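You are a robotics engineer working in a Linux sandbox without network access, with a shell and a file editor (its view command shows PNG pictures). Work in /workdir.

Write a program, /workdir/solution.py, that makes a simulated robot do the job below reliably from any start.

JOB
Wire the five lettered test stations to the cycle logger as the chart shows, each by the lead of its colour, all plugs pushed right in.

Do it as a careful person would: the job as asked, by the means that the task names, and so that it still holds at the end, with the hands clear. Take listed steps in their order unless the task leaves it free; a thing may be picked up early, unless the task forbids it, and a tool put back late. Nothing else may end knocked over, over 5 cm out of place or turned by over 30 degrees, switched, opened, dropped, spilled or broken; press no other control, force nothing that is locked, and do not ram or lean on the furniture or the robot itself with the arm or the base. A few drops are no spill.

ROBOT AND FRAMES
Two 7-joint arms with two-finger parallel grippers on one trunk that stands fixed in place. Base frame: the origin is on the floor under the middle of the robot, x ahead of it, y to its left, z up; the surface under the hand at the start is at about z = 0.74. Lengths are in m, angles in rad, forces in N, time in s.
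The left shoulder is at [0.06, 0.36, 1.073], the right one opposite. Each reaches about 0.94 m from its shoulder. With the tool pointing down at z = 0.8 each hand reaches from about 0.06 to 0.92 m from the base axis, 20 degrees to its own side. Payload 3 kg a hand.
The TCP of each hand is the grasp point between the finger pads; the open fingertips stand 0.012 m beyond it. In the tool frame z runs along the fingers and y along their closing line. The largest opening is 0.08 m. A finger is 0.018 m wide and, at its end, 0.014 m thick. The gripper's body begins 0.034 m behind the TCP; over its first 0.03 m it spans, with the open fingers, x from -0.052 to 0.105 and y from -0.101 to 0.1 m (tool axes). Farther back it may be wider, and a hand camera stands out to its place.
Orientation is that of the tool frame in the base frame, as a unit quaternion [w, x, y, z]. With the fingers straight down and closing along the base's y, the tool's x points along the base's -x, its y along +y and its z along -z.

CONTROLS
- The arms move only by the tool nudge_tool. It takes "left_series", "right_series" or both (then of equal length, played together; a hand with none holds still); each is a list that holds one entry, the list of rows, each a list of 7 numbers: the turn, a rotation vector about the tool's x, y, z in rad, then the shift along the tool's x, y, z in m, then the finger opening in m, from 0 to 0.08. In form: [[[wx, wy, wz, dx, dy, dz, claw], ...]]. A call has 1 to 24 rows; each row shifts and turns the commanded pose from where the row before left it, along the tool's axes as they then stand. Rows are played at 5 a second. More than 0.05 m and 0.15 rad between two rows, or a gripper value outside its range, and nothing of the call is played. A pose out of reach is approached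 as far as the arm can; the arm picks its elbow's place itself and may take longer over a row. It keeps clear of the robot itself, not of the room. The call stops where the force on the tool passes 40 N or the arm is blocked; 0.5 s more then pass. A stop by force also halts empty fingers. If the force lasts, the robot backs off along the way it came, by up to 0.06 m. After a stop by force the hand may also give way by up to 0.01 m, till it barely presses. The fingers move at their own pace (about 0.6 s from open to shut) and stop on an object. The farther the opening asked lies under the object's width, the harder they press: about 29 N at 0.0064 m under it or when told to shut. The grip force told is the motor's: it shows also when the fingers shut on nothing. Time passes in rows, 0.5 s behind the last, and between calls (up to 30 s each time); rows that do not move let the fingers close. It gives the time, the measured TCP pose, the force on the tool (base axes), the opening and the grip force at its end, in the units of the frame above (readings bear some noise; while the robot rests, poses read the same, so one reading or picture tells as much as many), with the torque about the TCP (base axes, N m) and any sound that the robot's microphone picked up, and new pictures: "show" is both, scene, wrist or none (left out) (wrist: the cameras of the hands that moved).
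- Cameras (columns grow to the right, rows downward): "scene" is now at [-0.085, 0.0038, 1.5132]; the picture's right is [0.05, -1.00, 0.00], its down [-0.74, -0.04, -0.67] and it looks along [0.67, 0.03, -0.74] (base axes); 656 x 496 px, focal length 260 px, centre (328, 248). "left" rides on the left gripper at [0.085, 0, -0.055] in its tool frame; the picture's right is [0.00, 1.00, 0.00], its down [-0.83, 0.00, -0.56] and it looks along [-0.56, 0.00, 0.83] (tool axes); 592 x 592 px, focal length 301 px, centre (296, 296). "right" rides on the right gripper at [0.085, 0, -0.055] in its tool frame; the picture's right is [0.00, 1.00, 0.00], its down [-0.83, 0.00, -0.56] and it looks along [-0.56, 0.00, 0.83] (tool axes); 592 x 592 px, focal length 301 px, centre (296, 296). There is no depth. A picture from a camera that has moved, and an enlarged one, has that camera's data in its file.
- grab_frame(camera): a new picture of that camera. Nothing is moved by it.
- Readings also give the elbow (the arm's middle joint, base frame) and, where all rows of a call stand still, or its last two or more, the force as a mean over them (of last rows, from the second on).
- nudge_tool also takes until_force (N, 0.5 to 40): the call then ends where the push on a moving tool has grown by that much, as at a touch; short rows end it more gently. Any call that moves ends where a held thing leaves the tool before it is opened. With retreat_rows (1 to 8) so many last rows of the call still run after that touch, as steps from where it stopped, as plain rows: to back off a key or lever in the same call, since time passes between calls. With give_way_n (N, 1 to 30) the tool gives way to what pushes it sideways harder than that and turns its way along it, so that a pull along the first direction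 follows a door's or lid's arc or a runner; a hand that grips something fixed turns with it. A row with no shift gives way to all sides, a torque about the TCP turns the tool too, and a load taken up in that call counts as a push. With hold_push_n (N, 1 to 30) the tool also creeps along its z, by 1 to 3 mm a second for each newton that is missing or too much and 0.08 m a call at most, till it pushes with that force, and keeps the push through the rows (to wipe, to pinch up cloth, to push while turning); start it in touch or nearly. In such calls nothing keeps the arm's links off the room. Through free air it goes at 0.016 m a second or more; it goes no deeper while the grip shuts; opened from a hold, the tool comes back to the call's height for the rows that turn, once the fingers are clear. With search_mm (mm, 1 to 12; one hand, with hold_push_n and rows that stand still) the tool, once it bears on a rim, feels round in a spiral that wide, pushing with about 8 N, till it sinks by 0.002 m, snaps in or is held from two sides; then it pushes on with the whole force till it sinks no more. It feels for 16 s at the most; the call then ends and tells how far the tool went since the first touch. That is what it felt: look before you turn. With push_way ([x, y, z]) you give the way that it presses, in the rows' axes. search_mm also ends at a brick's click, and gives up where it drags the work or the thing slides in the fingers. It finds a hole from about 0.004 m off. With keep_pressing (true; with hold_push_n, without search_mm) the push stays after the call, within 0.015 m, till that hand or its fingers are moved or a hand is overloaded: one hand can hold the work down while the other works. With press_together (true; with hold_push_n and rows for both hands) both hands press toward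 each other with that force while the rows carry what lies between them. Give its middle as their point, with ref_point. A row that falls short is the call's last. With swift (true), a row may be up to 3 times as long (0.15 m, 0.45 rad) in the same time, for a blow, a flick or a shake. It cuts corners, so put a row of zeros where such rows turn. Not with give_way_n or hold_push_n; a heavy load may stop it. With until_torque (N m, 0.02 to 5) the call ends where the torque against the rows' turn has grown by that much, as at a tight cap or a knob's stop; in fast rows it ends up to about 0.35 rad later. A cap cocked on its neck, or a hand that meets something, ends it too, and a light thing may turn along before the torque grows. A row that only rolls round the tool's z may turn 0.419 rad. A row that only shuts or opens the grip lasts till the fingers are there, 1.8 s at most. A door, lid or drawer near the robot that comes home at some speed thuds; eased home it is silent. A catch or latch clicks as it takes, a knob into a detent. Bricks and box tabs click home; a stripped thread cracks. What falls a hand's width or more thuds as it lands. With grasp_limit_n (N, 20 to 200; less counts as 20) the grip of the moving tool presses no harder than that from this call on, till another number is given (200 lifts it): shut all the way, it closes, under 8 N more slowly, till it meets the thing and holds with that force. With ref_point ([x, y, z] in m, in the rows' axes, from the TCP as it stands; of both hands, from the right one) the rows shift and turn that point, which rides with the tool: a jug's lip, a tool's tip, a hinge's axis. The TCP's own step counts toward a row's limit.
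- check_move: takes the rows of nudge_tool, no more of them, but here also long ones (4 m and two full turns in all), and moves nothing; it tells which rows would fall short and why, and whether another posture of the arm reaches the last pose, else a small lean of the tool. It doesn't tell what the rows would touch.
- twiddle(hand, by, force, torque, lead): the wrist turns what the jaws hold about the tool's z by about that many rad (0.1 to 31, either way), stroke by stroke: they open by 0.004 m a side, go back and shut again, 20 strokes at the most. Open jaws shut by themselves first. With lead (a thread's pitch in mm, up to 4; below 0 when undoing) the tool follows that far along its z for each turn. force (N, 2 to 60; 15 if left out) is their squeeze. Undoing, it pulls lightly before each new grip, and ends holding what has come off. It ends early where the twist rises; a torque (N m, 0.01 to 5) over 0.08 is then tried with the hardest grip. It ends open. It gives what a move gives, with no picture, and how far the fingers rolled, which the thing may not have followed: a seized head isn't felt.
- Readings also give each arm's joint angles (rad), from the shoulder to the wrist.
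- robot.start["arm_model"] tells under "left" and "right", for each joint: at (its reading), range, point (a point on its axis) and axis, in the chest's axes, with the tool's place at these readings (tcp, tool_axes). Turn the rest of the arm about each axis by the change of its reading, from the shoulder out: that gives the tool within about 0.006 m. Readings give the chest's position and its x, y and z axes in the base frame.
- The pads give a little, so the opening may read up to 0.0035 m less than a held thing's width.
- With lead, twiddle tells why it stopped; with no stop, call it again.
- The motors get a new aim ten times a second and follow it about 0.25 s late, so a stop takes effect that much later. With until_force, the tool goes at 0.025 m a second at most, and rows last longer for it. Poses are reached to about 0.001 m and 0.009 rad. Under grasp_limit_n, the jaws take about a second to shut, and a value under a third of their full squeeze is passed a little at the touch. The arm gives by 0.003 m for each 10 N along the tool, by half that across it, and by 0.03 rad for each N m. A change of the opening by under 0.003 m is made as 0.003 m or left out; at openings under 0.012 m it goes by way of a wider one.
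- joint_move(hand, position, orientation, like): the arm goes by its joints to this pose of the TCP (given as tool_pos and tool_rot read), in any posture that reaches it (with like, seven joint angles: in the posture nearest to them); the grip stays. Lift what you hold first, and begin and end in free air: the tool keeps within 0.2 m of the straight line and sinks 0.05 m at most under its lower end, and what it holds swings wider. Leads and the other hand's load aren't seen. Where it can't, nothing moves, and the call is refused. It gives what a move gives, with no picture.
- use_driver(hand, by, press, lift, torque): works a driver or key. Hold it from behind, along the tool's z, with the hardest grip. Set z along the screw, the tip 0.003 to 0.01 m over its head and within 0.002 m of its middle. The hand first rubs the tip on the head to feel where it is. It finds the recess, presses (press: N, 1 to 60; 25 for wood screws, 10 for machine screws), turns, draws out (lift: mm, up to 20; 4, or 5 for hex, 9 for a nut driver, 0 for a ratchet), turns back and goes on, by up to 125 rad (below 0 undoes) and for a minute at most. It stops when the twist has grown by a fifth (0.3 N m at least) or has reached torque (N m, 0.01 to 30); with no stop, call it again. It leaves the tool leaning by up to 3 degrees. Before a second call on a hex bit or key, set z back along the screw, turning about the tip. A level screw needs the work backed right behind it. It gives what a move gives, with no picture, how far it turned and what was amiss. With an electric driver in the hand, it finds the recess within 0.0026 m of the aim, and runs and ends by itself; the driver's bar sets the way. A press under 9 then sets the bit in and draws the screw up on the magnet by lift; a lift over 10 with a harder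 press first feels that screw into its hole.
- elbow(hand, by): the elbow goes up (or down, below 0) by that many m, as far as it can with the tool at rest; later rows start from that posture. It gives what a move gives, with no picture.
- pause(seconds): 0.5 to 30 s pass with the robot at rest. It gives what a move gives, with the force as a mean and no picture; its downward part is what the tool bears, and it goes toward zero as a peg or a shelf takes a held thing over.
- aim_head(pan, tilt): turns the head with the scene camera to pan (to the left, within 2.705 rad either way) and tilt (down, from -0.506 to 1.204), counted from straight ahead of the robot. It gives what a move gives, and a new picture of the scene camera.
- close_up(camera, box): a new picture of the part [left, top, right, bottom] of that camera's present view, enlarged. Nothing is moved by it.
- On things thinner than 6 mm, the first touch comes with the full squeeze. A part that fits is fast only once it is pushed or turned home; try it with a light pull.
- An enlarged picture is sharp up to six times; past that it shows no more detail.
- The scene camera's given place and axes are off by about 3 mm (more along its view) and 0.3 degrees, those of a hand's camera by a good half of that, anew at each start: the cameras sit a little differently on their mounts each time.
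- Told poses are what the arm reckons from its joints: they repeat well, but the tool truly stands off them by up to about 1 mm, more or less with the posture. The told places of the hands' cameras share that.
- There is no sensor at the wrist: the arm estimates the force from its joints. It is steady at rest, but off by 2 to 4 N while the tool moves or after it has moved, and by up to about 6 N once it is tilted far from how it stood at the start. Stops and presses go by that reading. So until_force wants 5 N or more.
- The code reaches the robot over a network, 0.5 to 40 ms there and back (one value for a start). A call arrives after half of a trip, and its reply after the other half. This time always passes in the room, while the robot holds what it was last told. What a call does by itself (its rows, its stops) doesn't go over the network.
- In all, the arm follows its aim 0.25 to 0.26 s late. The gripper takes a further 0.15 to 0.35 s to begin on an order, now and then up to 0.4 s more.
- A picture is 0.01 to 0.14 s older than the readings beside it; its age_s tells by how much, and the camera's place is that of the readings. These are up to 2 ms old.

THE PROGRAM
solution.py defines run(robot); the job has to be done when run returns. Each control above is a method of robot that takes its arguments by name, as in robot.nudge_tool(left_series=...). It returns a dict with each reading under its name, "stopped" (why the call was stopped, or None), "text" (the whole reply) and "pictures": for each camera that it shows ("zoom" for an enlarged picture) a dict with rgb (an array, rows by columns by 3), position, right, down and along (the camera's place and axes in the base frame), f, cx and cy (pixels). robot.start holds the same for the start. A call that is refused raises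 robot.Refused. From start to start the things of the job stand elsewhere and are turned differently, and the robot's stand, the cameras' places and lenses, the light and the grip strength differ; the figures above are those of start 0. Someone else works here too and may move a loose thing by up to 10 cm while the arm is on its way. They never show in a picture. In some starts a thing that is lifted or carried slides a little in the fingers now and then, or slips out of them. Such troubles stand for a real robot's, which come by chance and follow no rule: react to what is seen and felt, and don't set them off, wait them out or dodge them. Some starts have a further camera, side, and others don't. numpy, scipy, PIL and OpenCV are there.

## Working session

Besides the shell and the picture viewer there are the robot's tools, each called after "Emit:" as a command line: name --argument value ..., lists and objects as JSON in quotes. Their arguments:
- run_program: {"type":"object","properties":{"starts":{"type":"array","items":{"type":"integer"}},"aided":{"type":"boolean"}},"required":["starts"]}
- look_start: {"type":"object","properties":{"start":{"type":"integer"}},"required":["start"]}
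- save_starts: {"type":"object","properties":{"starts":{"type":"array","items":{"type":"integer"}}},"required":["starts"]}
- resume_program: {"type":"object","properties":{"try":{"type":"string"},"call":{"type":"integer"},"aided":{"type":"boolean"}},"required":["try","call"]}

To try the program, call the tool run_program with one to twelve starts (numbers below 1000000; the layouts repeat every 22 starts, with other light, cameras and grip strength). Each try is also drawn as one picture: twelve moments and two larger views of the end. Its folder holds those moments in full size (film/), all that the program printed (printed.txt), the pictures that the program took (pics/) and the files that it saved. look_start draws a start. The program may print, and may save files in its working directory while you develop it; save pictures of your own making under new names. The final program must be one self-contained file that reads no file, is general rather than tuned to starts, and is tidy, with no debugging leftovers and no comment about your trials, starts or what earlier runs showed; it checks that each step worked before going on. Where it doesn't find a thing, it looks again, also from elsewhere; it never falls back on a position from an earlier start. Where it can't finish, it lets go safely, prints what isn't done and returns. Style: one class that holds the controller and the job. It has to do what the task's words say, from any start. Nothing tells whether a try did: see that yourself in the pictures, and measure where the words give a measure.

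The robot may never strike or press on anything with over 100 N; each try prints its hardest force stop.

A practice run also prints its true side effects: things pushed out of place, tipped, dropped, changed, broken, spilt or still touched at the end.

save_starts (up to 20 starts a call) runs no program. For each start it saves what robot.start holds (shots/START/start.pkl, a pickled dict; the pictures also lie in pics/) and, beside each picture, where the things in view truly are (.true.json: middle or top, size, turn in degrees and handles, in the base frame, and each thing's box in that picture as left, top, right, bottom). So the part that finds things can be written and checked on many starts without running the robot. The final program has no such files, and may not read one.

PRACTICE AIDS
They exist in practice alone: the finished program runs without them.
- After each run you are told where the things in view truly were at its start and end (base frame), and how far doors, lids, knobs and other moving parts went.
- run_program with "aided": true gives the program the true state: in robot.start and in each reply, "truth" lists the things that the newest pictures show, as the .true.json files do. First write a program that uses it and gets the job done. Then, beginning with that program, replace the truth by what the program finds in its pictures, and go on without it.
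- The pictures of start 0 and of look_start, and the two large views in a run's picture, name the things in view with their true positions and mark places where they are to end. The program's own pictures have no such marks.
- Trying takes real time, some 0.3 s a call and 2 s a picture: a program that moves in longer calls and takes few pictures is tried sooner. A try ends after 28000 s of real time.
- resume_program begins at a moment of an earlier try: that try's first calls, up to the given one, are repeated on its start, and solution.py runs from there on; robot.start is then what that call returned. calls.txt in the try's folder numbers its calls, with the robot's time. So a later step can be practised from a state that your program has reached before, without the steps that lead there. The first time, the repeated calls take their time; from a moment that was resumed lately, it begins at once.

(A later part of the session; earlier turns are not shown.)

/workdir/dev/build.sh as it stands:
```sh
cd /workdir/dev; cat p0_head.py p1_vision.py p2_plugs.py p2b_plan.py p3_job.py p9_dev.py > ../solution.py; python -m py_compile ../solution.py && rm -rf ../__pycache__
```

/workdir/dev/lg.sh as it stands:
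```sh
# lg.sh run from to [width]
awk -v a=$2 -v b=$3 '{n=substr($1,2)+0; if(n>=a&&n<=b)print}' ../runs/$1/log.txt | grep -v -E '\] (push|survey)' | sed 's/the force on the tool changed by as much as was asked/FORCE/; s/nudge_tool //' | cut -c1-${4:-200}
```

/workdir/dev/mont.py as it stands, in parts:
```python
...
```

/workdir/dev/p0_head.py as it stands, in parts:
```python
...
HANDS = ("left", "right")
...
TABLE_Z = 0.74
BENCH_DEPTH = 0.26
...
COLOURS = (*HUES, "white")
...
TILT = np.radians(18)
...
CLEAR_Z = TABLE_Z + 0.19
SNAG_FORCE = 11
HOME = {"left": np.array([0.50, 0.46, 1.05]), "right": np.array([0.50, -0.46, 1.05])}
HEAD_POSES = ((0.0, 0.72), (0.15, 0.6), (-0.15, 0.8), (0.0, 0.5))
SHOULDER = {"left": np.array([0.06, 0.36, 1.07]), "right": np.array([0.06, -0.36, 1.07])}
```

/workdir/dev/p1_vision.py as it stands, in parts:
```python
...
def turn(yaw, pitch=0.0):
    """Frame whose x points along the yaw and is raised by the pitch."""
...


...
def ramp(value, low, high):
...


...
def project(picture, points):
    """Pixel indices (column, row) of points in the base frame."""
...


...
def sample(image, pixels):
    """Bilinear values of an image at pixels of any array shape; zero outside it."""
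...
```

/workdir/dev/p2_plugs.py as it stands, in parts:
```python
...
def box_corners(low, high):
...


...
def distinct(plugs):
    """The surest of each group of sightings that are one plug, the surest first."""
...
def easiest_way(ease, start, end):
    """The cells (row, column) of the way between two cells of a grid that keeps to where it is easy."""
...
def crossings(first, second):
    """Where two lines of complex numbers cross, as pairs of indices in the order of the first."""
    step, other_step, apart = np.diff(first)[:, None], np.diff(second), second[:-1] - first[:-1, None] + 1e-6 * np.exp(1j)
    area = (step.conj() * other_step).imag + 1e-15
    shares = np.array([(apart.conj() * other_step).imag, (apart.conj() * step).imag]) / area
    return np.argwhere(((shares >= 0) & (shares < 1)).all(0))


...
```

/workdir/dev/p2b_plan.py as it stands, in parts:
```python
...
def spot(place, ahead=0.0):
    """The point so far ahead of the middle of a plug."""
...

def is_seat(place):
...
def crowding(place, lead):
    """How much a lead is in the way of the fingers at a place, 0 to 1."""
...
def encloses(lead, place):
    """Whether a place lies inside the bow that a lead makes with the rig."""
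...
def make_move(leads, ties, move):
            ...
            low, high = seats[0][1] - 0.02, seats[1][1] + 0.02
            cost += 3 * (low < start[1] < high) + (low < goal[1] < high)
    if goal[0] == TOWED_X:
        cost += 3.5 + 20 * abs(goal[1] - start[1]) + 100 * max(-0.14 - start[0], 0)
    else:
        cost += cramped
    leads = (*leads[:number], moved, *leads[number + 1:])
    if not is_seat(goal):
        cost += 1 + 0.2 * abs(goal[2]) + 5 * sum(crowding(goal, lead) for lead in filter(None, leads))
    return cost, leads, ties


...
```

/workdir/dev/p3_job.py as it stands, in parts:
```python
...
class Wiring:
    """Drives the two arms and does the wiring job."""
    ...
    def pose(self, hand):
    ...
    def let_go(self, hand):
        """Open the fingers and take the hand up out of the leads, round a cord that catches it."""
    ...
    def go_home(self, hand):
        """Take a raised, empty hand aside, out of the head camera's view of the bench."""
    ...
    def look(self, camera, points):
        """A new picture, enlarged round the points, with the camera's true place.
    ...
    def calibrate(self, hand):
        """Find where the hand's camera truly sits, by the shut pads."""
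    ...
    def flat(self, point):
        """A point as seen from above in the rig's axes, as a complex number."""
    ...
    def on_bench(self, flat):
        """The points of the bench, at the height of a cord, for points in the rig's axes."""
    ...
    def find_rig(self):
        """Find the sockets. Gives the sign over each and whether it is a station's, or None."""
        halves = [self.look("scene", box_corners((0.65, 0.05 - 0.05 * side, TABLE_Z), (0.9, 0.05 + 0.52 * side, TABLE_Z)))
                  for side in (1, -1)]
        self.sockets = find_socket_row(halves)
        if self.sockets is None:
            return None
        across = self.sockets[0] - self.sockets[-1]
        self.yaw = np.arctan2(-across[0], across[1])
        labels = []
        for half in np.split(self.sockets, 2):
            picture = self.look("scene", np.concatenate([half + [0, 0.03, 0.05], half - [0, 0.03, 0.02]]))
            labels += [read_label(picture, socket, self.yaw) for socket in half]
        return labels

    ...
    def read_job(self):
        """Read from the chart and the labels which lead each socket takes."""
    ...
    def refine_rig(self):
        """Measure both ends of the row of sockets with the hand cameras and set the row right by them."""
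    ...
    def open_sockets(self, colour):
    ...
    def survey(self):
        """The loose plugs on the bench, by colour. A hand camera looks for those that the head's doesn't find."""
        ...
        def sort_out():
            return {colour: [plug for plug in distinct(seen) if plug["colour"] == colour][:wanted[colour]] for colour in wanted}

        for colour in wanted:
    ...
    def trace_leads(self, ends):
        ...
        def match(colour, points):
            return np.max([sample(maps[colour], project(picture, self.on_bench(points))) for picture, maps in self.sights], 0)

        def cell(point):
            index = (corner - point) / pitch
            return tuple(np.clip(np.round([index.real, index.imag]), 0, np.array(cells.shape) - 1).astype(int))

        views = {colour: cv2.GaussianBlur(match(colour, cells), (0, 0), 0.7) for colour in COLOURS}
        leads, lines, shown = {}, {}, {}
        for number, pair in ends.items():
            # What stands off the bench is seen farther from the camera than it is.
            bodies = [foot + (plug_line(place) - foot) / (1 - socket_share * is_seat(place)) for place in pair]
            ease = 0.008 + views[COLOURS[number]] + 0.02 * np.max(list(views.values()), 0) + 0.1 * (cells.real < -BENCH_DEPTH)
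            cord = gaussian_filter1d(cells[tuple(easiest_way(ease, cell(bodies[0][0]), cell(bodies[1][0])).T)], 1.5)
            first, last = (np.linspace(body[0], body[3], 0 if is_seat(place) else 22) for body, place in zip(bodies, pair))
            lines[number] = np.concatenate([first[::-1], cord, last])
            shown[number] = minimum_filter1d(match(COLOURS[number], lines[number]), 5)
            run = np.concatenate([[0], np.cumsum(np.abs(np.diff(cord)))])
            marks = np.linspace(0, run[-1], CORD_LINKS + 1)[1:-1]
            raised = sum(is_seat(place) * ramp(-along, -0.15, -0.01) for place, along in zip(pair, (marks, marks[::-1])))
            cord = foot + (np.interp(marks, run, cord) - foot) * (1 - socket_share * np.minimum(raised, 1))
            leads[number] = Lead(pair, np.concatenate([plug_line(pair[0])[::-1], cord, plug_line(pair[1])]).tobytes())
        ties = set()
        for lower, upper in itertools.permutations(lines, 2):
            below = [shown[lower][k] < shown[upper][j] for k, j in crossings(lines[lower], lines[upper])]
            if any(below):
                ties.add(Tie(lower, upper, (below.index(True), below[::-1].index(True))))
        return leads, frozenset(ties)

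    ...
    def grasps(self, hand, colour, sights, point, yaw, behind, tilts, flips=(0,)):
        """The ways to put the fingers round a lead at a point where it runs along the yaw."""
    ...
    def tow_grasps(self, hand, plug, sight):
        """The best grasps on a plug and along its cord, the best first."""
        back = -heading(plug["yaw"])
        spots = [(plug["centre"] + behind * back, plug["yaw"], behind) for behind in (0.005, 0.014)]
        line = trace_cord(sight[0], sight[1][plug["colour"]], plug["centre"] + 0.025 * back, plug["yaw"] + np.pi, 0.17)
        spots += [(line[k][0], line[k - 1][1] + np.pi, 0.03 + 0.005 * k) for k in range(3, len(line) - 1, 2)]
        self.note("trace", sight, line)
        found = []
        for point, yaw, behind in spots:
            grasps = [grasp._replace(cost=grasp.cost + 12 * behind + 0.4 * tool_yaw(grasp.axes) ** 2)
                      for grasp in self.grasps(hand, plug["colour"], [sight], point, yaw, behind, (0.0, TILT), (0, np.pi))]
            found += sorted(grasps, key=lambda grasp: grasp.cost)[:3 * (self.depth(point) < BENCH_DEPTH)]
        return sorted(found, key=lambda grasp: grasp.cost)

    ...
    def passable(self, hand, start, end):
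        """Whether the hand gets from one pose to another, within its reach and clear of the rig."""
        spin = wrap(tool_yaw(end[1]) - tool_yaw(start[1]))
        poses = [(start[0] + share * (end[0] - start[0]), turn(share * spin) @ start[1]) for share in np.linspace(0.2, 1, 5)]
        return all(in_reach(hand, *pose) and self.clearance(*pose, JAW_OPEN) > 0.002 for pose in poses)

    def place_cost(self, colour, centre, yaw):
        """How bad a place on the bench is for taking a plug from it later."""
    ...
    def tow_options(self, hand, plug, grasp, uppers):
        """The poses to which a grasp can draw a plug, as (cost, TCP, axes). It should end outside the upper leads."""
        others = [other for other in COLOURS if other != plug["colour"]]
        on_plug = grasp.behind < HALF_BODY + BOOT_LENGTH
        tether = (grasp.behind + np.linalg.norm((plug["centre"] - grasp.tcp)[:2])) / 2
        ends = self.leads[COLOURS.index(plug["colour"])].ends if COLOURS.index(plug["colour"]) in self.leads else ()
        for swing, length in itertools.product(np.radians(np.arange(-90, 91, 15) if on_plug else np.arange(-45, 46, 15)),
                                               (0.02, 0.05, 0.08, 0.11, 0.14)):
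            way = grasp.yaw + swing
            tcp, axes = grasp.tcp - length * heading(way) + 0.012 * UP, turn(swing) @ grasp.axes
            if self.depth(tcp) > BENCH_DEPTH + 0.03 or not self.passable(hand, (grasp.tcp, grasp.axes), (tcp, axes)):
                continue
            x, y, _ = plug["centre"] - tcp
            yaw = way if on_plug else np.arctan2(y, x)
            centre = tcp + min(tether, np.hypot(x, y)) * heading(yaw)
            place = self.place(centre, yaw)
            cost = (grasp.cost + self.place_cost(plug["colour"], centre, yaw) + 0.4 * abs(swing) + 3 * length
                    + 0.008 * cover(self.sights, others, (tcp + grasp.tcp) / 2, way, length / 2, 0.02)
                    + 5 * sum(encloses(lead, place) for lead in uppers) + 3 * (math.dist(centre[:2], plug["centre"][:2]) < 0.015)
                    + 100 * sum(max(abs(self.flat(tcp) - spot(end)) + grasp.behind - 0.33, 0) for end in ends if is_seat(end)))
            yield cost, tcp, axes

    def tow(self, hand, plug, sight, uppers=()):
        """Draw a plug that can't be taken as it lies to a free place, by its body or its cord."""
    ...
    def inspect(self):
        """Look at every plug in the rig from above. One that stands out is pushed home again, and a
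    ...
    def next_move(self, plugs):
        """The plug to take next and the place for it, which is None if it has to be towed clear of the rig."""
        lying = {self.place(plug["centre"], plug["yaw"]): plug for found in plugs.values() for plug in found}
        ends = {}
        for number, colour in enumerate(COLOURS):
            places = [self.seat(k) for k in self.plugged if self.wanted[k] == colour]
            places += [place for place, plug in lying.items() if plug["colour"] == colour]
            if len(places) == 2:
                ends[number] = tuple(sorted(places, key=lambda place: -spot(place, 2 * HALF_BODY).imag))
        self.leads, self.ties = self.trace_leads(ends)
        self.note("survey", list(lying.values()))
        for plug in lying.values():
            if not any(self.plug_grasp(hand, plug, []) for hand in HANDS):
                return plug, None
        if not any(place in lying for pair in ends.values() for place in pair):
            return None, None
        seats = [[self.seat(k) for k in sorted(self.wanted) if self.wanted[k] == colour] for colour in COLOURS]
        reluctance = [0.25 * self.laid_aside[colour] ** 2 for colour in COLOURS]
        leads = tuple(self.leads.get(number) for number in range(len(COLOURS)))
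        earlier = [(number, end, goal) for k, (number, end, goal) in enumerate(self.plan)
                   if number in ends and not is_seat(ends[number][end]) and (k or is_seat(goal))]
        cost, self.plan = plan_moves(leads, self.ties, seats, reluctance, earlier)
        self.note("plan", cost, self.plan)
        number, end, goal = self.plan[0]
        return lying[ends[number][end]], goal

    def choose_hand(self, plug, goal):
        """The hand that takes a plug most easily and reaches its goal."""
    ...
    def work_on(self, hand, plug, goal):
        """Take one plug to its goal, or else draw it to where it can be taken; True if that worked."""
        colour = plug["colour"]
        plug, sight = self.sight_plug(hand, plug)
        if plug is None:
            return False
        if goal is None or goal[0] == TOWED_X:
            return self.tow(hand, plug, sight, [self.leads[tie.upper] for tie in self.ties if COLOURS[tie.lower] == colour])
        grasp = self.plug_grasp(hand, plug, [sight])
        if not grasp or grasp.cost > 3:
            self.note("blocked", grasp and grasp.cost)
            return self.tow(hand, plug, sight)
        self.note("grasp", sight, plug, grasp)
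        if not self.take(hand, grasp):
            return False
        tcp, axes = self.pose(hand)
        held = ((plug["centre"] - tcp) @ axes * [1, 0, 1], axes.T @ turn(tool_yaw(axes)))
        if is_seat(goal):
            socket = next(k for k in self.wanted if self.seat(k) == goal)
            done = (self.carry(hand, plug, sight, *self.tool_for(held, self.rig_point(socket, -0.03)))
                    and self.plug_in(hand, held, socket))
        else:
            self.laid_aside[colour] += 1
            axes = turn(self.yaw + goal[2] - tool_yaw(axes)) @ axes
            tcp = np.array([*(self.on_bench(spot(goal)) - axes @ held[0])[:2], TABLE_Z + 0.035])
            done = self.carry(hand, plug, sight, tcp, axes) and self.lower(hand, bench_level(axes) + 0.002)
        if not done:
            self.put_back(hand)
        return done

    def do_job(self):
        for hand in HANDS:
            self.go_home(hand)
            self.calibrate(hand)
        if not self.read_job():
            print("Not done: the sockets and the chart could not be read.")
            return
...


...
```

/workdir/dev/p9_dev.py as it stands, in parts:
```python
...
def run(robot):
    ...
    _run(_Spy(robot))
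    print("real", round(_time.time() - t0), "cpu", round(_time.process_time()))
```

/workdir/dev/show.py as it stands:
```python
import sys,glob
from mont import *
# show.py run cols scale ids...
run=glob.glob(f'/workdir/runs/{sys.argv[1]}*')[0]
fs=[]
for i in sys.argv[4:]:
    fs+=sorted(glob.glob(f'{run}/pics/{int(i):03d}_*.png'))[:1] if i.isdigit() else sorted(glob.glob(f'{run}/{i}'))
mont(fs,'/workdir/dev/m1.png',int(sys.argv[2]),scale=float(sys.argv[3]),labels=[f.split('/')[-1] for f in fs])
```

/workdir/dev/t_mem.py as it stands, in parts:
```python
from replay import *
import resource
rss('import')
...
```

```bash
cd /workdir/dev; python - <<'EOF'
def rep(s,a,b):
    assert s.count(a)==1,a
    return s.replace(a,b)
s=open('p2_plugs.py').read()
s=rep(s,'''    step, other_step, apart = np.diff(first)[:, None], np.diff(second), second[:-1] - first[:-1, None] + 1e-6 * np.exp(1j)
''','''    step, other_step = np.diff(first)[:, None], np.diff(second)
    apart = second[:-1] - first[:-1, None] + 1e-6 * np.exp(1j)
''')
open('p2_plugs.py','w').write(s)

s=open('p2b_plan.py').read()
s=rep(s,'''        cost += 1 + 0.2 * abs(goal[2]) + 5 * sum(crowding(goal, lead) for lead in filter(None, leads))
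''','''        cost += 1 + 0.2 * abs(goal[2]) + 5 * sum(crowding(goal, lead) for lead in filter(None, leads))
        cost += 3 * (math.dist(start[:2], goal[:2]) < 0.03)
''')
open('p2b_plan.py','w').write(s)

s=open('p3_job.py').read()
s=rep(s,'''        halves = [self.look("scene", box_corners((0.65, 0.05 - 0.05 * side, TABLE_Z), (0.9, 0.05 + 0.52 * side, TABLE_Z)))
                  for side in (1, -1)]
''','''        halves = [self.look("scene", box_corners((0.65, inner, TABLE_Z), (0.9, outer, TABLE_Z)))
                  for inner, outer in ((0.0, 0.57), (0.1, -0.47))]
''')
s=rep(s,'''            return {colour: [plug for plug in distinct(seen) if plug["colour"] == colour][:wanted[colour]] for colour in wanted}
''','''            return {colour: [plug for plug in distinct(seen) if plug["colour"] == colour][:count]
                    for colour, count in wanted.items()}
''')
s=rep(s,'''            return np.max([sample(maps[colour], project(picture, self.on_bench(points))) for picture, maps in self.sights], 0)
''','''            points = self.on_bench(points)
            return np.max([sample(maps[colour], project(picture, points)) for picture, maps in self.sights], 0)
''')
s=rep(s,'''        leads, lines, shown = {}, {}, {}
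''','''        unseen = 0.008 + 0.02 * np.max(list(views.values()), 0) + 0.1 * (cells.real < -BENCH_DEPTH)
        leads, lines, shown = {}, {}, {}
''')
s=rep(s,'''            ease = 0.008 + views[COLOURS[number]] + 0.02 * np.max(list(views.values()), 0) + 0.1 * (cells.real < -BENCH_DEPTH)
            cord = gaussian_filter1d(cells[tuple(easiest_way(ease, cell(bodies[0][0]), cell(bodies[1][0])).T)], 1.5)
            first, last = (np.linspace(body[0], body[3], 0 if is_seat(place) else 22) for body, place in zip(bodies, pair))
''','''            way = easiest_way(views[COLOURS[number]] + unseen, cell(bodies[0][0]), cell(bodies[1][0]))
            cord = gaussian_filter1d(cells[tuple(way.T)], 1.5)
            first, last = (np.linspace(body[0], body[3], 0 if is_seat(place) else 22)
                           for body, place in zip(bodies, pair))
''')
s=rep(s,'''            raised = sum(is_seat(place) * ramp(-along, -0.15, -0.01) for place, along in zip(pair, (marks, marks[::-1])))
''','''            raised = sum(is_seat(place) * ramp(-along, -0.15, -0.01)
                         for place, along in zip(pair, (marks, marks[::-1])))
''')
s=rep(s,'''                      for grasp in self.grasps(hand, plug["colour"], [sight], point, yaw, behind, (0.0, TILT), (0, np.pi))]
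''','''                      for grasp in self.grasps(hand, plug["colour"], [sight], point, yaw, behind,
                                               tilts=(0.0, TILT), flips=(0, np.pi))]
''')
s=rep(s,'''        poses = [(start[0] + share * (end[0] - start[0]), turn(share * spin) @ start[1]) for share in np.linspace(0.2, 1, 5)]
''','''        poses = [(start[0] + share * (end[0] - start[0]), turn(share * spin) @ start[1])
                 for share in np.linspace(0.2, 1, 5)]
''')
s=rep(s,'''        for swing, length in itertools.product(np.radians(np.arange(-90, 91, 15) if on_plug else np.arange(-45, 46, 15)),
                                               (0.02, 0.05, 0.08, 0.11, 0.14)):
''','''        swings = np.radians(np.arange(-90, 91, 15) if on_plug else np.arange(-45, 46, 15))
        for swing, length in itertools.product(swings, (0.02, 0.05, 0.08, 0.11, 0.14)):
''')
s=rep(s,'''            cost = (grasp.cost + self.place_cost(plug["colour"], centre, yaw) + 0.4 * abs(swing) + 3 * length
''','''            strain = sum(max(abs(self.flat(tcp) - spot(end)) + grasp.behind - 0.33, 0) for end in ends if is_seat(end))
            cost = (grasp.cost + self.place_cost(plug["colour"], centre, yaw) + 0.4 * abs(swing) + 3 * length
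''')
s=rep(s,'''                    + 5 * sum(encloses(lead, place) for lead in uppers) + 3 * (math.dist(centre[:2], plug["centre"][:2]) < 0.015)
                    + 100 * sum(max(abs(self.flat(tcp) - spot(end)) + grasp.behind - 0.33, 0) for end in ends if is_seat(end)))
''','''                    + 5 * sum(encloses(lead, place) for lead in uppers) + 100 * strain
                    + 3 * (math.dist(centre[:2], plug["centre"][:2]) < 0.015))
''')
s=rep(s,'''            return self.tow(hand, plug, sight, [self.leads[tie.upper] for tie in self.ties if COLOURS[tie.lower] == colour])
''','''            uppers = [self.leads[tie.upper] for tie in self.ties if COLOURS[tie.lower] == colour]
            return self.tow(hand, plug, sight, uppers)
''')
s=rep(s,'''        if not any(place in lying for pair in ends.values() for place in pair):
            return None, None
''','''        if not any(place in lying for pair in ends.values() for place in pair):
            # Only plugs are left whose mates are not to be seen. Plugging one in draws its mate out.
            options = [(math.dist(place[:2], self.seat(k)[:2]), place, self.seat(k))
                       for place, plug in lying.items() for k in self.open_sockets(plug["colour"])]
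            _, place, seat = min(options, default=(0, None, None))
            return lying.get(place), seat
''')
a=s.index('    def do_job(self):')
s=s[:a]+'''    def wire_up(self):
        """Move one plug after another, looking afresh each time, until an inspection finds nothing to do."""
        for _ in range(MOST_MOVES):
            plug, goal = self.next_move(self.survey()) if len(self.plugged) < len(self.wanted) else (None, None)
            if plug is None:
                if self.inspect():
                    return
                continue
            hand, snags = self.choose_hand(plug, goal), self.snags.total()
            done = self.work_on(hand, plug, goal)
            self.note("result", hand, plug["colour"], goal, done)
            self.let_go(hand)
            self.go_home(hand)
            if self.snags.total() > snags:
                self.inspect()
        self.inspect()

    def do_job(self):
        try:
            for hand in HANDS:
                self.go_home(hand)
                self.calibrate(hand)
            if self.read_job():
                self.refine_rig()
                self.note("job", self.wanted, self.sockets[4], self.yaw, self.lens_offset)
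                self.wire_up()
        except self.robot.Refused as refusal:
            print(f"The robot refused a call: {refusal}")
            for hand in HANDS:
                self.aim[hand] = self.pose(hand)
                self.let_go(hand)
        if not self.wanted:
            print("Not done: nothing is wired, as the sockets and the chart could not be read.")
        for socket in sorted(self.wanted.keys() - self.plugged):
            print(f"Not done: the {self.wanted[socket]} lead is not in socket {socket + 1} from the left.")


def run(robot):
    Wiring(robot).do_job()
'''
open('p3_job.py','w').write(s)

s=open('p0_head.py').read()
s=rep(s,'SNAG_FORCE = 11\n','SNAG_FORCE = 11\nMOST_MOVES = 40\n')
open('p0_head.py','w').write(s)

s=open('p9_dev.py').read()
s=rep(s,'''    print("real", round(_time.time() - t0), "cpu", round(_time.process_time()))''','''    import resource
    print("real", round(_time.time() - t0), "cpu", round(_time.process_time()), "MB", resource.getrusage(0).ru_maxrss // 1024)''')
open('p9_dev.py','w').write(s)
EOF
bash build.sh; awk 'length>120{print FILENAME":"FNR": "$0}' p0_head.py p1_vision.py p2_plugs.py p2b_plan.py p3_job.py; python t_mem.py | sed -n 3,5p; python -m pyflakes ../solution.py 2>&1 | head
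```

```text
survey 182 MB peak; now 147 cpu 1.8
6.22
plan 182 MB peak; now 162 cpu 17.3
python3.13: No module named pyflakes
```

Emit:
run_program --starts '[25,28,29,30,44,45,46,47,48,49]'

```text
start 25: the program ran to its end; ended at 1015 s after 487 calls; force stops 0; side effects: none; picture: runs/017_start25/film.png
truly, at the start (base frame, m): yellow test lead middle [0.512, 0.171, 0.743]; yellow plug middle [0.619, 0.174, 0.747], turned -103.0 degrees; yellow plug middle [0.606, 0.119, 0.747], turned -103.0 degrees; red test lead middle [0.56, 0.418, 0.743]; red plug middle [0.664, 0.395, 0.747], turned -117.0 degrees; red plug middle [0.639, 0.345, 0.747], turned -117.0 degrees; white test lead middle [0.504, -0.131, 0.745]; white plug middle [0.609, -0.11, 0.747], turned -95.0 degrees; white plug middle [0.606, -0.168, 0.748], turned -95.0 degrees; blue test lead middle [0.521, -0.031, 0.743]; blue plug middle [0.593, 0.048, 0.747], turned -58.0 degrees; blue plug middle [0.623, 0.0, 0.747], turned -58.0 degrees; orange test lead middle [0.525, -0.198, 0.744]; orange plug middle [0.624, -0.239, 0.747], turned -127.0 degrees; orange plug middle [0.593, -0.282, 0.747], turned -127.0 degrees
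truly, at the end (base frame, m): yellow test lead middle [0.609, 0.196, 0.756]; yellow plug middle [0.707, 0.29, 0.782], turned -90.0 degrees; yellow plug middle [0.707, 0.105, 0.782], turned -90.0 degrees; red test lead middle [0.622, 0.113, 0.778]; red plug middle [0.707, 0.025, 0.782], turned -90.0 degrees; red plug middle [0.707, 0.22, 0.782], turned -90.0 degrees; white test lead middle [0.615, 0.022, 0.757]; white plug middle [0.707, 0.145, 0.782], turned -90.0 degrees; white plug middle [0.707, -0.09, 0.782], turned -90.0 degrees; blue test lead middle [0.613, -0.042, 0.757]; blue plug middle [0.707, 0.065, 0.782], turned -90.0 degrees; blue plug middle [0.707, -0.16, 0.782], turned -90.0 degrees; orange test lead middle [0.622, -0.113, 0.774]; orange plug middle [0.707, -0.23, 0.782], turned -90.0 degrees; orange plug middle [0.707, -0.015, 0.782], turned -90.0 degrees
wp oE op y2 yA rB b3 wp wp wC bp bD w1 r4 o5 real 1559 cpu 137 MB 225

start 28: the program ran to its end; ended at 777 s after 374 calls; force stops 0; side effects: none; picture: runs/017_start28/film.png
truly, at the start (base frame, m): yellow test lead middle [0.592, 0.282, 0.743]; yellow plug middle [0.699, 0.244, 0.747], turned -119.0 degrees; yellow plug middle [0.655, 0.202, 0.747], turned -125.0 degrees; red test lead middle [0.639, 0.441, 0.743]; red plug middle [0.746, 0.45, 0.747], turned -100.0 degrees; red plug middle [0.736, 0.395, 0.747], turned -100.0 degrees; white test lead middle [0.523, -0.128, 0.742]; white plug middle [0.611, -0.066, 0.747], turned -70.0 degrees; white plug middle [0.629, -0.119, 0.747], turned -69.0 degrees; blue test lead middle [0.578, 0.134, 0.743]; blue plug middle [0.686, 0.135, 0.747], turned -102.0 degrees; blue plug middle [0.67, 0.08, 0.747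], turned -107.0 degrees; orange test lead middle [0.572, -0.218, 0.743]; orange plug middle [0.678, -0.206, 0.747], turned -98.0 degrees; orange plug middle [0.669, -0.262, 0.747], turned -99.0 degrees
truly, at the end (base frame, m): yellow test lead middle [0.659, 0.2, 0.757]; yellow plug middle [0.757, 0.29, 0.782], turned -90.0 degrees; yellow plug middle [0.757, 0.105, 0.782], turned -90.0 degrees; red test lead middle [0.671, 0.117, 0.78]; red plug middle [0.757, 0.025, 0.782], turned -90.0 degrees; red plug middle [0.757, 0.22, 0.782], turned -90.0 degrees; white test lead middle [0.666, 0.022, 0.756]; white plug middle [0.757, 0.145, 0.782], turned -90.0 degrees; white plug middle [0.757, -0.09, 0.782], turned -91.0 degrees; blue test lead middle [0.663, -0.039, 0.757]; blue plug middle [0.757, 0.065, 0.782], turned -90.0 degrees; blue plug middle [0.757, -0.16, 0.782], turned -90.0 degrees; orange test lead middle [0.662, -0.124, 0.756]; orange plug middle [0.757, -0.015, 0.782], turned -90.0 degrees; orange plug middle [0.757, -0.23, 0.782], turned -90.0 degrees
yA bp b3 wC wp w1 oE o5 bD y2 rB r4 real 1252 cpu 89 MB 225

start 29: the program ran to its end; ended at 974 s after 458 calls; force stops 0; side effects: none; picture: runs/017_start29/film.png
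truly, at the start (base frame, m): yellow test lead middle [0.514, 0.172, 0.743]; yellow plug middle [0.616, 0.204, 0.747], turned -88.0 degrees; yellow plug middle [0.618, 0.148, 0.747], turned -88.0 degrees; red test lead middle [0.584, 0.345, 0.743]; red plug middle [0.657, 0.423, 0.747], turned -58.0 degrees; red plug middle [0.687, 0.375, 0.747], turned -58.0 degrees; white test lead middle [0.497, -0.157, 0.743]; white plug middle [0.595, -0.11, 0.747], turned -78.0 degrees; white plug middle [0.604, -0.167, 0.747], turned -83.0 degrees; blue test lead middle [0.518, -0.025, 0.743]; blue plug middle [0.599, 0.042, 0.747], turned -63.0 degrees; blue plug middle [0.626, -0.008, 0.747], turned -68.0 degrees; orange test lead middle [0.526, -0.381, 0.743]; orange plug middle [0.605, -0.31, 0.747], turned -63.0 degrees; orange plug middle [0.63, -0.36, 0.747], turned -63.0 degrees
truly, at the end (base frame, m): yellow test lead middle [0.609, 0.196, 0.756]; yellow plug middle [0.707, 0.29, 0.782], turned -90.0 degrees; yellow plug middle [0.707, 0.105, 0.782], turned -91.0 degrees; red test lead middle [0.622, 0.113, 0.778]; red plug middle [0.707, 0.025, 0.782], turned -90.0 degrees; red plug middle [0.707, 0.22, 0.782], turned -90.0 degrees; white test lead middle [0.614, 0.024, 0.759]; white plug middle [0.707, 0.145, 0.782], turned -90.0 degrees; white plug middle [0.707, -0.09, 0.782], turned -90.0 degrees; blue test lead middle [0.614, -0.042, 0.755]; blue plug middle [0.707, 0.065, 0.782], turned -90.0 degrees; blue plug middle [0.707, -0.16, 0.782], turned -90.0 degrees; orange test lead middle [0.622, -0.113, 0.774]; orange plug middle [0.707, -0.23, 0.782], turned -91.0 degrees; orange plug middle [0.707, -0.015, 0.782], turned -90.0 degrees
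rp b3 wp oE op op wC~ wC y2 yA rB bp w1 bD r4 o5 real 1528 cpu 136 MB 226

start 30: the program ran to its end; ended at 1063 s after 479 calls; force stops 0; side effects: none; picture: runs/017_start30/film.png
truly, at the start (base frame, m): yellow test lead middle [0.495, 0.147, 0.743]; yellow plug middle [0.598, 0.173, 0.747], turned -91.0 degrees; yellow plug middle [0.597, 0.117, 0.747], turned -91.0 degrees; red test lead middle [0.67, 0.439, 0.743]; red plug middle [0.77, 0.399, 0.747], turned -127.0 degrees; red plug middle [0.736, 0.354, 0.747], turned -127.0 degrees; white test lead middle [0.561, -0.182, 0.743]; white plug middle [0.664, -0.153, 0.748], turned -90.0 degrees; white plug middle [0.664, -0.209, 0.747], turned -89.0 degrees; blue test lead middle [0.562, -0.096, 0.744]; blue plug middle [0.653, -0.038, 0.747], turned -73.0 degrees; blue plug middle [0.669, -0.091, 0.747], turned -73.0 degrees; orange test lead middle [0.645, -0.42, 0.743]; orange plug middle [0.742, -0.374, 0.747], turned -80.0 degrees; orange plug middle [0.751, -0.43, 0.747], turned -80.0 degrees
truly, at the end (base frame, m): yellow test lead middle [0.609, 0.145, 0.755]; yellow plug middle [0.707, 0.24, 0.782], turned -90.0 degrees; yellow plug middle [0.707, 0.055, 0.782], turned -90.0 degrees; red test lead middle [0.617, 0.048, 0.771]; red plug middle [0.707, -0.025, 0.782], turned -90.0 degrees; red plug middle [0.707, 0.17, 0.782], turned -89.0 degrees; white test lead middle [0.615, -0.025, 0.758]; white plug middle [0.707, 0.095, 0.782], turned -90.0 degrees; white plug middle [0.707, -0.14, 0.782], turned -90.0 degrees; blue test lead middle [0.614, -0.09, 0.755]; blue plug middle [0.707, 0.015, 0.782], turned -90.0 degrees; blue plug middle [0.707, -0.21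, 0.782], turned -90.0 degrees; orange test lead middle [0.622, -0.164, 0.775]; orange plug middle [0.707, -0.28, 0.782], turned -90.0 degrees; orange plug middle [0.707, -0.065, 0.782], turned -90.0 degrees
wp rB solution.py:1739: RuntimeWarning: invalid value encountered in arccos
  _w(tag, _p(plug), g and f"cost {g.cost:.2f} behind {g.behind:.3f} yaw {np.degrees(tool_yaw(g.axes)):.0f} tilt {np.degrees(np.arccos(-g.axes[2, 2])):.0f}")
rp~ rp bp b3 bp wC oE! oE w1 bD o5 y2 rp yA r4 real 1694 cpu 167 MB 225

start 44: the program ran to its end; ended at 808 s after 398 calls; force stops 0; side effects: none; picture: runs/017_start44/film.png
truly, at the start (base frame, m): yellow test lead middle [0.536, 0.291, 0.743]; yellow plug middle [0.642, 0.316, 0.747], turned -89.0 degrees; yellow plug middle [0.637, 0.261, 0.747], turned -92.0 degrees; red test lead middle [0.474, 0.408, 0.742]; red plug middle [0.571, 0.454, 0.747], turned -78.0 degrees; red plug middle [0.582, 0.4, 0.747], turned -82.0 degrees; white test lead middle [0.532, -0.027, 0.743]; white plug middle [0.631, 0.014, 0.747], turned -83.0 degrees; white plug middle [0.638, -0.042, 0.747], turned -83.0 degrees; blue test lead middle [0.563, 0.142, 0.743]; blue plug middle [0.671, 0.137, 0.747], turned -108.0 degrees; blue plug middle [0.654, 0.084, 0.747], turned -108.0 degrees; orange test lead middle [0.435, -0.248, 0.735]; orange plug middle [0.527, -0.194, 0.747], turned -75.0 degrees; orange plug middle [0.541, -0.248, 0.747], turned -75.0 degrees
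truly, at the end (base frame, m): yellow test lead middle [0.608, 0.249, 0.757]; yellow plug middle [0.707, 0.34, 0.782], turned -90.0 degrees; yellow plug middle [0.707, 0.155, 0.782], turned -90.0 degrees; red test lead middle [0.608, 0.176, 0.759]; red plug middle [0.707, 0.27, 0.782], turned -90.0 degrees; red plug middle [0.707, 0.075, 0.782], turned -90.0 degrees; white test lead middle [0.615, 0.075, 0.756]; white plug middle [0.706, 0.195, 0.782], turned -89.0 degrees; white plug middle [0.707, -0.04, 0.782], turned -90.0 degrees; blue test lead middle [0.613, 0.011, 0.757]; blue plug middle [0.707, 0.115, 0.782], turned -90.0 degrees; blue plug middle [0.707, -0.11, 0.782], turned -90.0 degrees; orange test lead middle [0.612, -0.075, 0.756]; orange plug middle [0.707, 0.035, 0.782], turned -90.0 degrees; orange plug middle [0.707, -0.18, 0.782], turned -91.0 degrees
bp op oE yA b3 wC w1 o5 bD y2 rp rB r4 real 1306 cpu 98 MB 223

start 45: the program ran to its end; ended at 824 s after 394 calls; force stops 0; side effects: none; picture: runs/017_start45/film.png
truly, at the start (base frame, m): yellow test lead middle [0.553, 0.126, 0.743]; yellow plug middle [0.656, 0.157, 0.747], turned -88.0 degrees; yellow plug middle [0.657, 0.101, 0.747], turned -88.0 degrees; red test lead middle [0.476, 0.322, 0.742]; red plug middle [0.573, 0.277, 0.747], turned -130.0 degrees; red plug middle [0.537, 0.234, 0.747], turned -130.0 degrees; white test lead middle [0.52, -0.193, 0.743]; white plug middle [0.626, -0.2, 0.747], turned -110.0 degrees; white plug middle [0.61, -0.257, 0.747], turned -110.0 degrees; blue test lead middle [0.558, -0.077, 0.744]; blue plug middle [0.651, -0.026, 0.747], turned -74.0 degrees; blue plug middle [0.666, -0.081, 0.747], turned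 -76.0 degrees; orange test lead middle [0.593, -0.416, 0.743]; orange plug middle [0.699, -0.397, 0.747], turned -95.0 degrees; orange plug middle [0.694, -0.453, 0.747], turned -95.0 degrees
truly, at the end (base frame, m): yellow test lead middle [0.609, 0.099, 0.756]; yellow plug middle [0.707, 0.19, 0.782], turned -90.0 degrees; yellow plug middle [0.707, 0.005, 0.782], turned -90.0 degrees; red test lead middle [0.609, 0.026, 0.758]; red plug middle [0.707, 0.12, 0.782], turned -90.0 degrees; red plug middle [0.707, -0.075, 0.782], turned -90.0 degrees; white test lead middle [0.614, -0.078, 0.758]; white plug middle [0.707, -0.19, 0.782], turned -90.0 degrees; blue test lead middle [0.614, -0.143, 0.756]; blue plug middle [0.707, -0.035, 0.782], turned -90.0 degrees; blue plug middle [0.707, -0.26, 0.782], turned -90.0 degrees; orange test lead middle [0.622, -0.215, 0.775]; orange plug middle [0.707, -0.33, 0.782], turned -90.0 degrees; orange plug middle [0.707, -0.115, 0.782], turned -90.0 degrees
bp wp oE yA b3 y2 rp wC bD rB r4 w1 o5 real 1362 cpu 114 MB 225

start 46: the program ran to its end; ended at 1013 s after 490 calls; force stops 0; side effects: none; picture: runs/017_start46/film.png
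truly, at the start (base frame, m): yellow test lead middle [0.599, 0.108, 0.744]; yellow plug middle [0.68, 0.181, 0.747], turned -63.0 degrees; yellow plug middle [0.706, 0.122, 0.748], turned -68.0 degrees; red test lead middle [0.505, 0.32, 0.74]; red plug middle [0.611, 0.323, 0.747], turned -104.0 degrees; red plug middle [0.598, 0.269, 0.747], turned -104.0 degrees; white test lead middle [0.554, -0.226, 0.743]; white plug middle [0.617, -0.14, 0.747], turned -55.0 degrees; white plug middle [0.653, -0.184, 0.747], turned -51.0 degrees; blue test lead middle [0.619, 0.026, 0.744]; blue plug middle [0.722, -0.004, 0.747], turned -123.0 degrees; blue plug middle [0.693, -0.052, 0.747], turned -122.0 degrees; orange test lead middle [0.538, -0.26, 0.742]; orange plug middle [0.64, -0.29, 0.747], turned -120.0 degrees; orange plug middle [0.612, -0.339, 0.747], turned -121.0 degrees
truly, at the end (base frame, m): yellow test lead middle [0.66, 0.148, 0.757]; yellow plug middle [0.757, 0.24, 0.782], turned -90.0 degrees; yellow plug middle [0.757, 0.055, 0.782], turned -90.0 degrees; red test lead middle [0.659, 0.076, 0.758]; red plug middle [0.757, 0.17, 0.782], turned -90.0 degrees; red plug middle [0.757, -0.025, 0.782], turned -90.0 degrees; white test lead middle [0.664, -0.029, 0.757]; white plug middle [0.757, 0.095, 0.782], turned -90.0 degrees; white plug middle [0.757, -0.14, 0.782], turned -90.0 degrees; blue test lead middle [0.664, -0.094, 0.756]; blue plug middle [0.757, 0.015, 0.782], turned -90.0 degrees; blue plug middle [0.757, -0.21, 0.782], turned -90.0 degrees; orange test lead middle [0.661, -0.176, 0.758]; orange plug middle [0.757, -0.065, 0.782], turned -90.0 degrees; orange plug middle [0.757, -0.28, 0.782], turned -91.0 degrees
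op b3 wp wC yA yp wp bD y2 rp rB r4 w1 oE o5 real 1542 cpu 118 MB 223

start 47: the program ran to its end; ended at 1001 s after 450 calls; force stops 0; side effects: none; picture: runs/017_start47/film.png
truly, at the start (base frame, m): yellow test lead middle [0.512, 0.171, 0.743]; yellow plug middle [0.619, 0.174, 0.747], turned -103.0 degrees; yellow plug middle [0.606, 0.119, 0.747], turned -103.0 degrees; red test lead middle [0.56, 0.418, 0.743]; red plug middle [0.664, 0.395, 0.747], turned -117.0 degrees; red plug middle [0.639, 0.345, 0.747], turned -117.0 degrees; white test lead middle [0.504, -0.131, 0.745]; white plug middle [0.609, -0.11, 0.747], turned -95.0 degrees; white plug middle [0.606, -0.168, 0.748], turned -95.0 degrees; blue test lead middle [0.521, -0.031, 0.743]; blue plug middle [0.593, 0.048, 0.747], turned -58.0 degrees; blue plug middle [0.623, 0.0, 0.747], turned -58.0 degrees; orange test lead middle [0.525, -0.198, 0.744]; orange plug middle [0.624, -0.239, 0.747], turned -127.0 degrees; orange plug middle [0.593, -0.282, 0.747], turned -127.0 degrees
truly, at the end (base frame, m): yellow test lead middle [0.609, 0.196, 0.756]; yellow plug middle [0.707, 0.29, 0.782], turned -90.0 degrees; yellow plug middle [0.707, 0.105, 0.782], turned -90.0 degrees; red test lead middle [0.622, 0.113, 0.778]; red plug middle [0.707, 0.025, 0.782], turned -90.0 degrees; red plug middle [0.707, 0.22, 0.782], turned -90.0 degrees; white test lead middle [0.615, 0.022, 0.758]; white plug middle [0.707, 0.145, 0.782], turned -89.0 degrees; white plug middle [0.707, -0.09, 0.782], turned -91.0 degrees; blue test lead middle [0.614, -0.041, 0.755]; blue plug middle [0.707, 0.065, 0.782], turned -90.0 degrees; blue plug middle [0.707, -0.16, 0.782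], turned -90.0 degrees; orange test lead middle [0.611, -0.126, 0.758]; orange plug middle [0.707, -0.015, 0.782], turned -90.0 degrees; orange plug middle [0.707, -0.23, 0.782], turned -90.0 degrees
wp op op oE op y2 yA rB b3 wp wC bp w1 bD r4 o5 real 1607 cpu 160 MB 232

start 48: the program ran to its end; ended at 1005 s after 451 calls; force stops 0; side effects: none; picture: runs/017_start48/film.png
truly, at the start (base frame, m): yellow test lead middle [0.538, 0.272, 0.744]; yellow plug middle [0.621, 0.338, 0.747], turned -67.0 degrees; yellow plug middle [0.644, 0.288, 0.747], turned -67.0 degrees; red test lead middle [0.631, 0.461, 0.743]; red plug middle [0.708, 0.536, 0.747], turned -61.0 degrees; red plug middle [0.735, 0.487, 0.747], turned -61.0 degrees; white test lead middle [0.484, -0.06, 0.742]; white plug middle [0.571, 0.003, 0.747], turned -69.0 degrees; white plug middle [0.591, -0.05, 0.747], turned -69.0 degrees; blue test lead middle [0.566, 0.181, 0.744]; blue plug middle [0.669, 0.211, 0.747], turned -89.0 degrees; blue plug middle [0.67, 0.155, 0.747], turned -89.0 degrees; orange test lead middle [0.645, -0.221, 0.743]; orange plug middle [0.751, -0.211, 0.747], turned -100.0 degrees; orange plug middle [0.742, -0.266, 0.747], turned -100.0 degrees
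truly, at the end (base frame, m): yellow test lead middle [0.61, 0.294, 0.755]; yellow plug middle [0.707, 0.39, 0.782], turned -90.0 degrees; yellow plug middle [0.707, 0.205, 0.782], turned -91.0 degrees; red test lead middle [0.622, 0.212, 0.778]; red plug middle [0.707, 0.125, 0.782], turned -90.0 degrees; red plug middle [0.707, 0.32, 0.782], turned -90.0 degrees; white test lead middle [0.615, 0.124, 0.757]; white plug middle [0.707, 0.245, 0.782], turned -90.0 degrees; white plug middle [0.707, 0.01, 0.782], turned -90.0 degrees; blue test lead middle [0.612, 0.055, 0.758]; blue plug middle [0.707, 0.165, 0.782], turned -90.0 degrees; blue plug middle [0.707, -0.06, 0.782], turned -90.0 degrees; orange test lead middle [0.622, -0.015, 0.775]; orange plug middle [0.707, -0.13, 0.782], turned -90.0 degrees; orange plug middle [0.707, 0.085, 0.782], turned -90.0 degrees
ot yp rp oE bp b3 wp wC wp bD y2 yA rB w1 r4 o5 real 1594 cpu 178 MB 224

start 49: the program ran to its end; ended at 835 s after 393 calls; force stops 0; side effects: none; picture: runs/017_start49/film.png
truly, at the start (base frame, m): yellow test lead middle [0.542, 0.097, 0.744]; yellow plug middle [0.632, 0.158, 0.747], turned -66.0 degrees; yellow plug middle [0.647, 0.105, 0.747], turned -73.0 degrees; red test lead middle [0.517, 0.431, 0.743]; red plug middle [0.624, 0.436, 0.747], turned -102.0 degrees; red plug middle [0.612, 0.381, 0.747], turned -102.0 degrees; white test lead middle [0.572, -0.082, 0.744]; white plug middle [0.677, -0.095, 0.747], turned -112.0 degrees; white plug middle [0.66, -0.145, 0.747], turned -112.0 degrees; blue test lead middle [0.551, 0.01, 0.744]; blue plug middle [0.653, 0.049, 0.747], turned -81.0 degrees; blue plug middle [0.66, -0.022, 0.747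], turned -94.0 degrees; orange test lead middle [0.629, -0.308, 0.743]; orange plug middle [0.731, -0.341, 0.747], turned -123.0 degrees; orange plug middle [0.701, -0.388, 0.747], turned -123.0 degrees
truly, at the end (base frame, m): yellow test lead middle [0.609, 0.196, 0.755]; yellow plug middle [0.707, 0.29, 0.782], turned -90.0 degrees; yellow plug middle [0.707, 0.105, 0.782], turned -90.0 degrees; red test lead middle [0.622, 0.113, 0.778]; red plug middle [0.707, 0.025, 0.782], turned -90.0 degrees; red plug middle [0.707, 0.22, 0.782], turned -90.0 degrees; white test lead middle [0.615, 0.027, 0.757]; white plug middle [0.707, 0.145, 0.782], turned -90.0 degrees; white plug middle [0.707, -0.09, 0.782], turned -90.0 degrees; blue test lead middle [0.616, -0.037, 0.757]; blue plug middle [0.707, 0.065, 0.782], turned -89.0 degrees; blue plug middle [0.707, -0.16, 0.782], turned -90.0 degrees; orange test lead middle [0.622, -0.114, 0.775]; orange plug middle [0.707, -0.23, 0.782], turned -90.0 degrees; orange plug middle [0.707, -0.015, 0.782], turned -90.0 degrees
bp y2 yA bp rB oE wp wC w1 b3 bD r4 o5 real 1379 cpu 118 MB 224
```

```bash
cd /workdir/dev; cp ../solution.py old/v4_solution.py; n=$(grep -n "E False" ../runs/017_start30/log.txt | sed 's/.*\[\([0-9]*\)\] result.*/\1/'); bash lg.sh 017_start30 $((n-32)) $n 230; echo; for d in ../runs/017_*; do echo $d $(grep -c "FORCE\|changed by as much" $d/log.txt) $(grep -c "\] search" $d/log.txt) $(grep -c "\] sweep" $d/log.txt) $(grep -c "\] again" $d/log.txt) $(grep -c "\] posture" $d/log.txt) $(grep -c "\] line" $d/log.txt); done; grep -h "\.\. " ../runs/017_*/log.txt ../runs/016_*/log.txt| sed 's/^\[[0-9]*\] *//; s/\[(.*//' | sort | uniq -c | sort -rn | cut -c1-220 | head -20; ls ../runs/017_start45/film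; python show.py 017_start45 2 0.9 'seat_*.jpg'
```

```text
[200] line rel [ 3.7 -0.  -7.8] rot [-0.3  0.2  0.1] 1.0 ring [ 0.7206 -0.1404  0.7826] 1.0
[202] line rel [ 3.6 -0.  -7.8] rot [-0.3  0.2  0. ] 1.0 ring [ 0.7207 -0.1404  0.7826] 1.0
[203] before [-3.9904  0.3223  0.2095]
[204] touch [6.294  0.0223 0.0431] [-4.1 -0.8 -0.4]
[211] result right white C True
[217] ties y<b00
[217] plan 7.05 oL>E wL>1 bR>D oR>5 yR>2 rL>(0.19,0.24) yL>A rL>4
[219] grasp orange(0.741,-0.375,10|0.87,1.0,1.0) cost 0.52 behind 0.005 yaw 40 tilt 18
[223] down [-0.0001  0.0007  0.0003] [ 0.5 -1.5  1. ]
[224] grip 0.013 [-0.0001  0.0007  0.0003] [ 0.7 -1.5  1.1]
[226]   .. stopped in row 5 (right hand): the held thing left the tool; the commanded pose is now the measured one ['heard: thud'] [('right', [0.7153, -0.3799, 0.8315], [0.4, -0.7, 0.1])]
[226] result right orange E False

../runs/017_start25 0 0 7 0 5 10
../runs/017_start28 0 0 0 0 1 11
../runs/017_start29 0 0 0 0 6 10
../runs/017_start30 2 0 0 0 6 12
../runs/017_start44 1 1 0 0 2 11
../runs/017_start45 0 0 0 0 3 10
../runs/017_start46 1 1 19 0 2 11
../runs/017_start47 1 0 0 0 5 10
../runs/017_start48 1 0 0 0 3 11
../runs/017_start49 1 0 0 0 2 11
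      5 .. nudge_tool stopped in row 11 (right hand): the force on the tool changed by as much as was asked; the commanded pose now lies on the row's line, as far along as the tool got [] 
      1 .. nudge_tool stopped in row 9 (left hand): the force on the tool changed by as much as was asked; the commanded pose now lies on the row's line, as far along as the tool got [] 
      1 .. nudge_tool stopped in row 8 (right hand): the force on the tool changed by as much as was asked; the commanded pose now lies on the row's line, as far along as the tool got [] 
      1 .. nudge_tool stopped in row 5 (right hand): the held thing left the tool; the commanded pose is now the measured one ['heard: thud'] 
      1 .. nudge_tool stopped in row 4 (right hand): it sank and bears again, or is held from two sides; the commanded pose is now the measured one ['the right tool went since the first touch: [0.007, -0.0002, 0.001]'] 
      1 .. nudge_tool stopped in row 4 (left hand): it sank and bears again, or is held from two sides; the commanded pose is now the measured one ['the left tool went since the first touch: [0.0076, 0.0002, 0.0007]'] 
      1 .. nudge_tool stopped in row 13 (left hand): the force on the tool changed by as much as was asked; the commanded pose now lies on the row's line, as far along as the tool got [] 
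      1 .. nudge_tool stopped in row 12 (right hand): the force on the tool changed by as much as was asked; the commanded pose now lies on the row's line, as far along as the tool got [] 
      1 .. nudge_tool stopped in row 12 (left hand): the force on the tool changed by as much as was asked; the commanded pose now lies on the row's line, as far along as the tool got [] 
00_0s.png
01_51s.png
02_75s.png
03_119s.png
04_164s.png
05_208s.png
06_280s.png
07_351s.png
08_442s.png
09_553s.png
10_687s.png
11_824s.png
```

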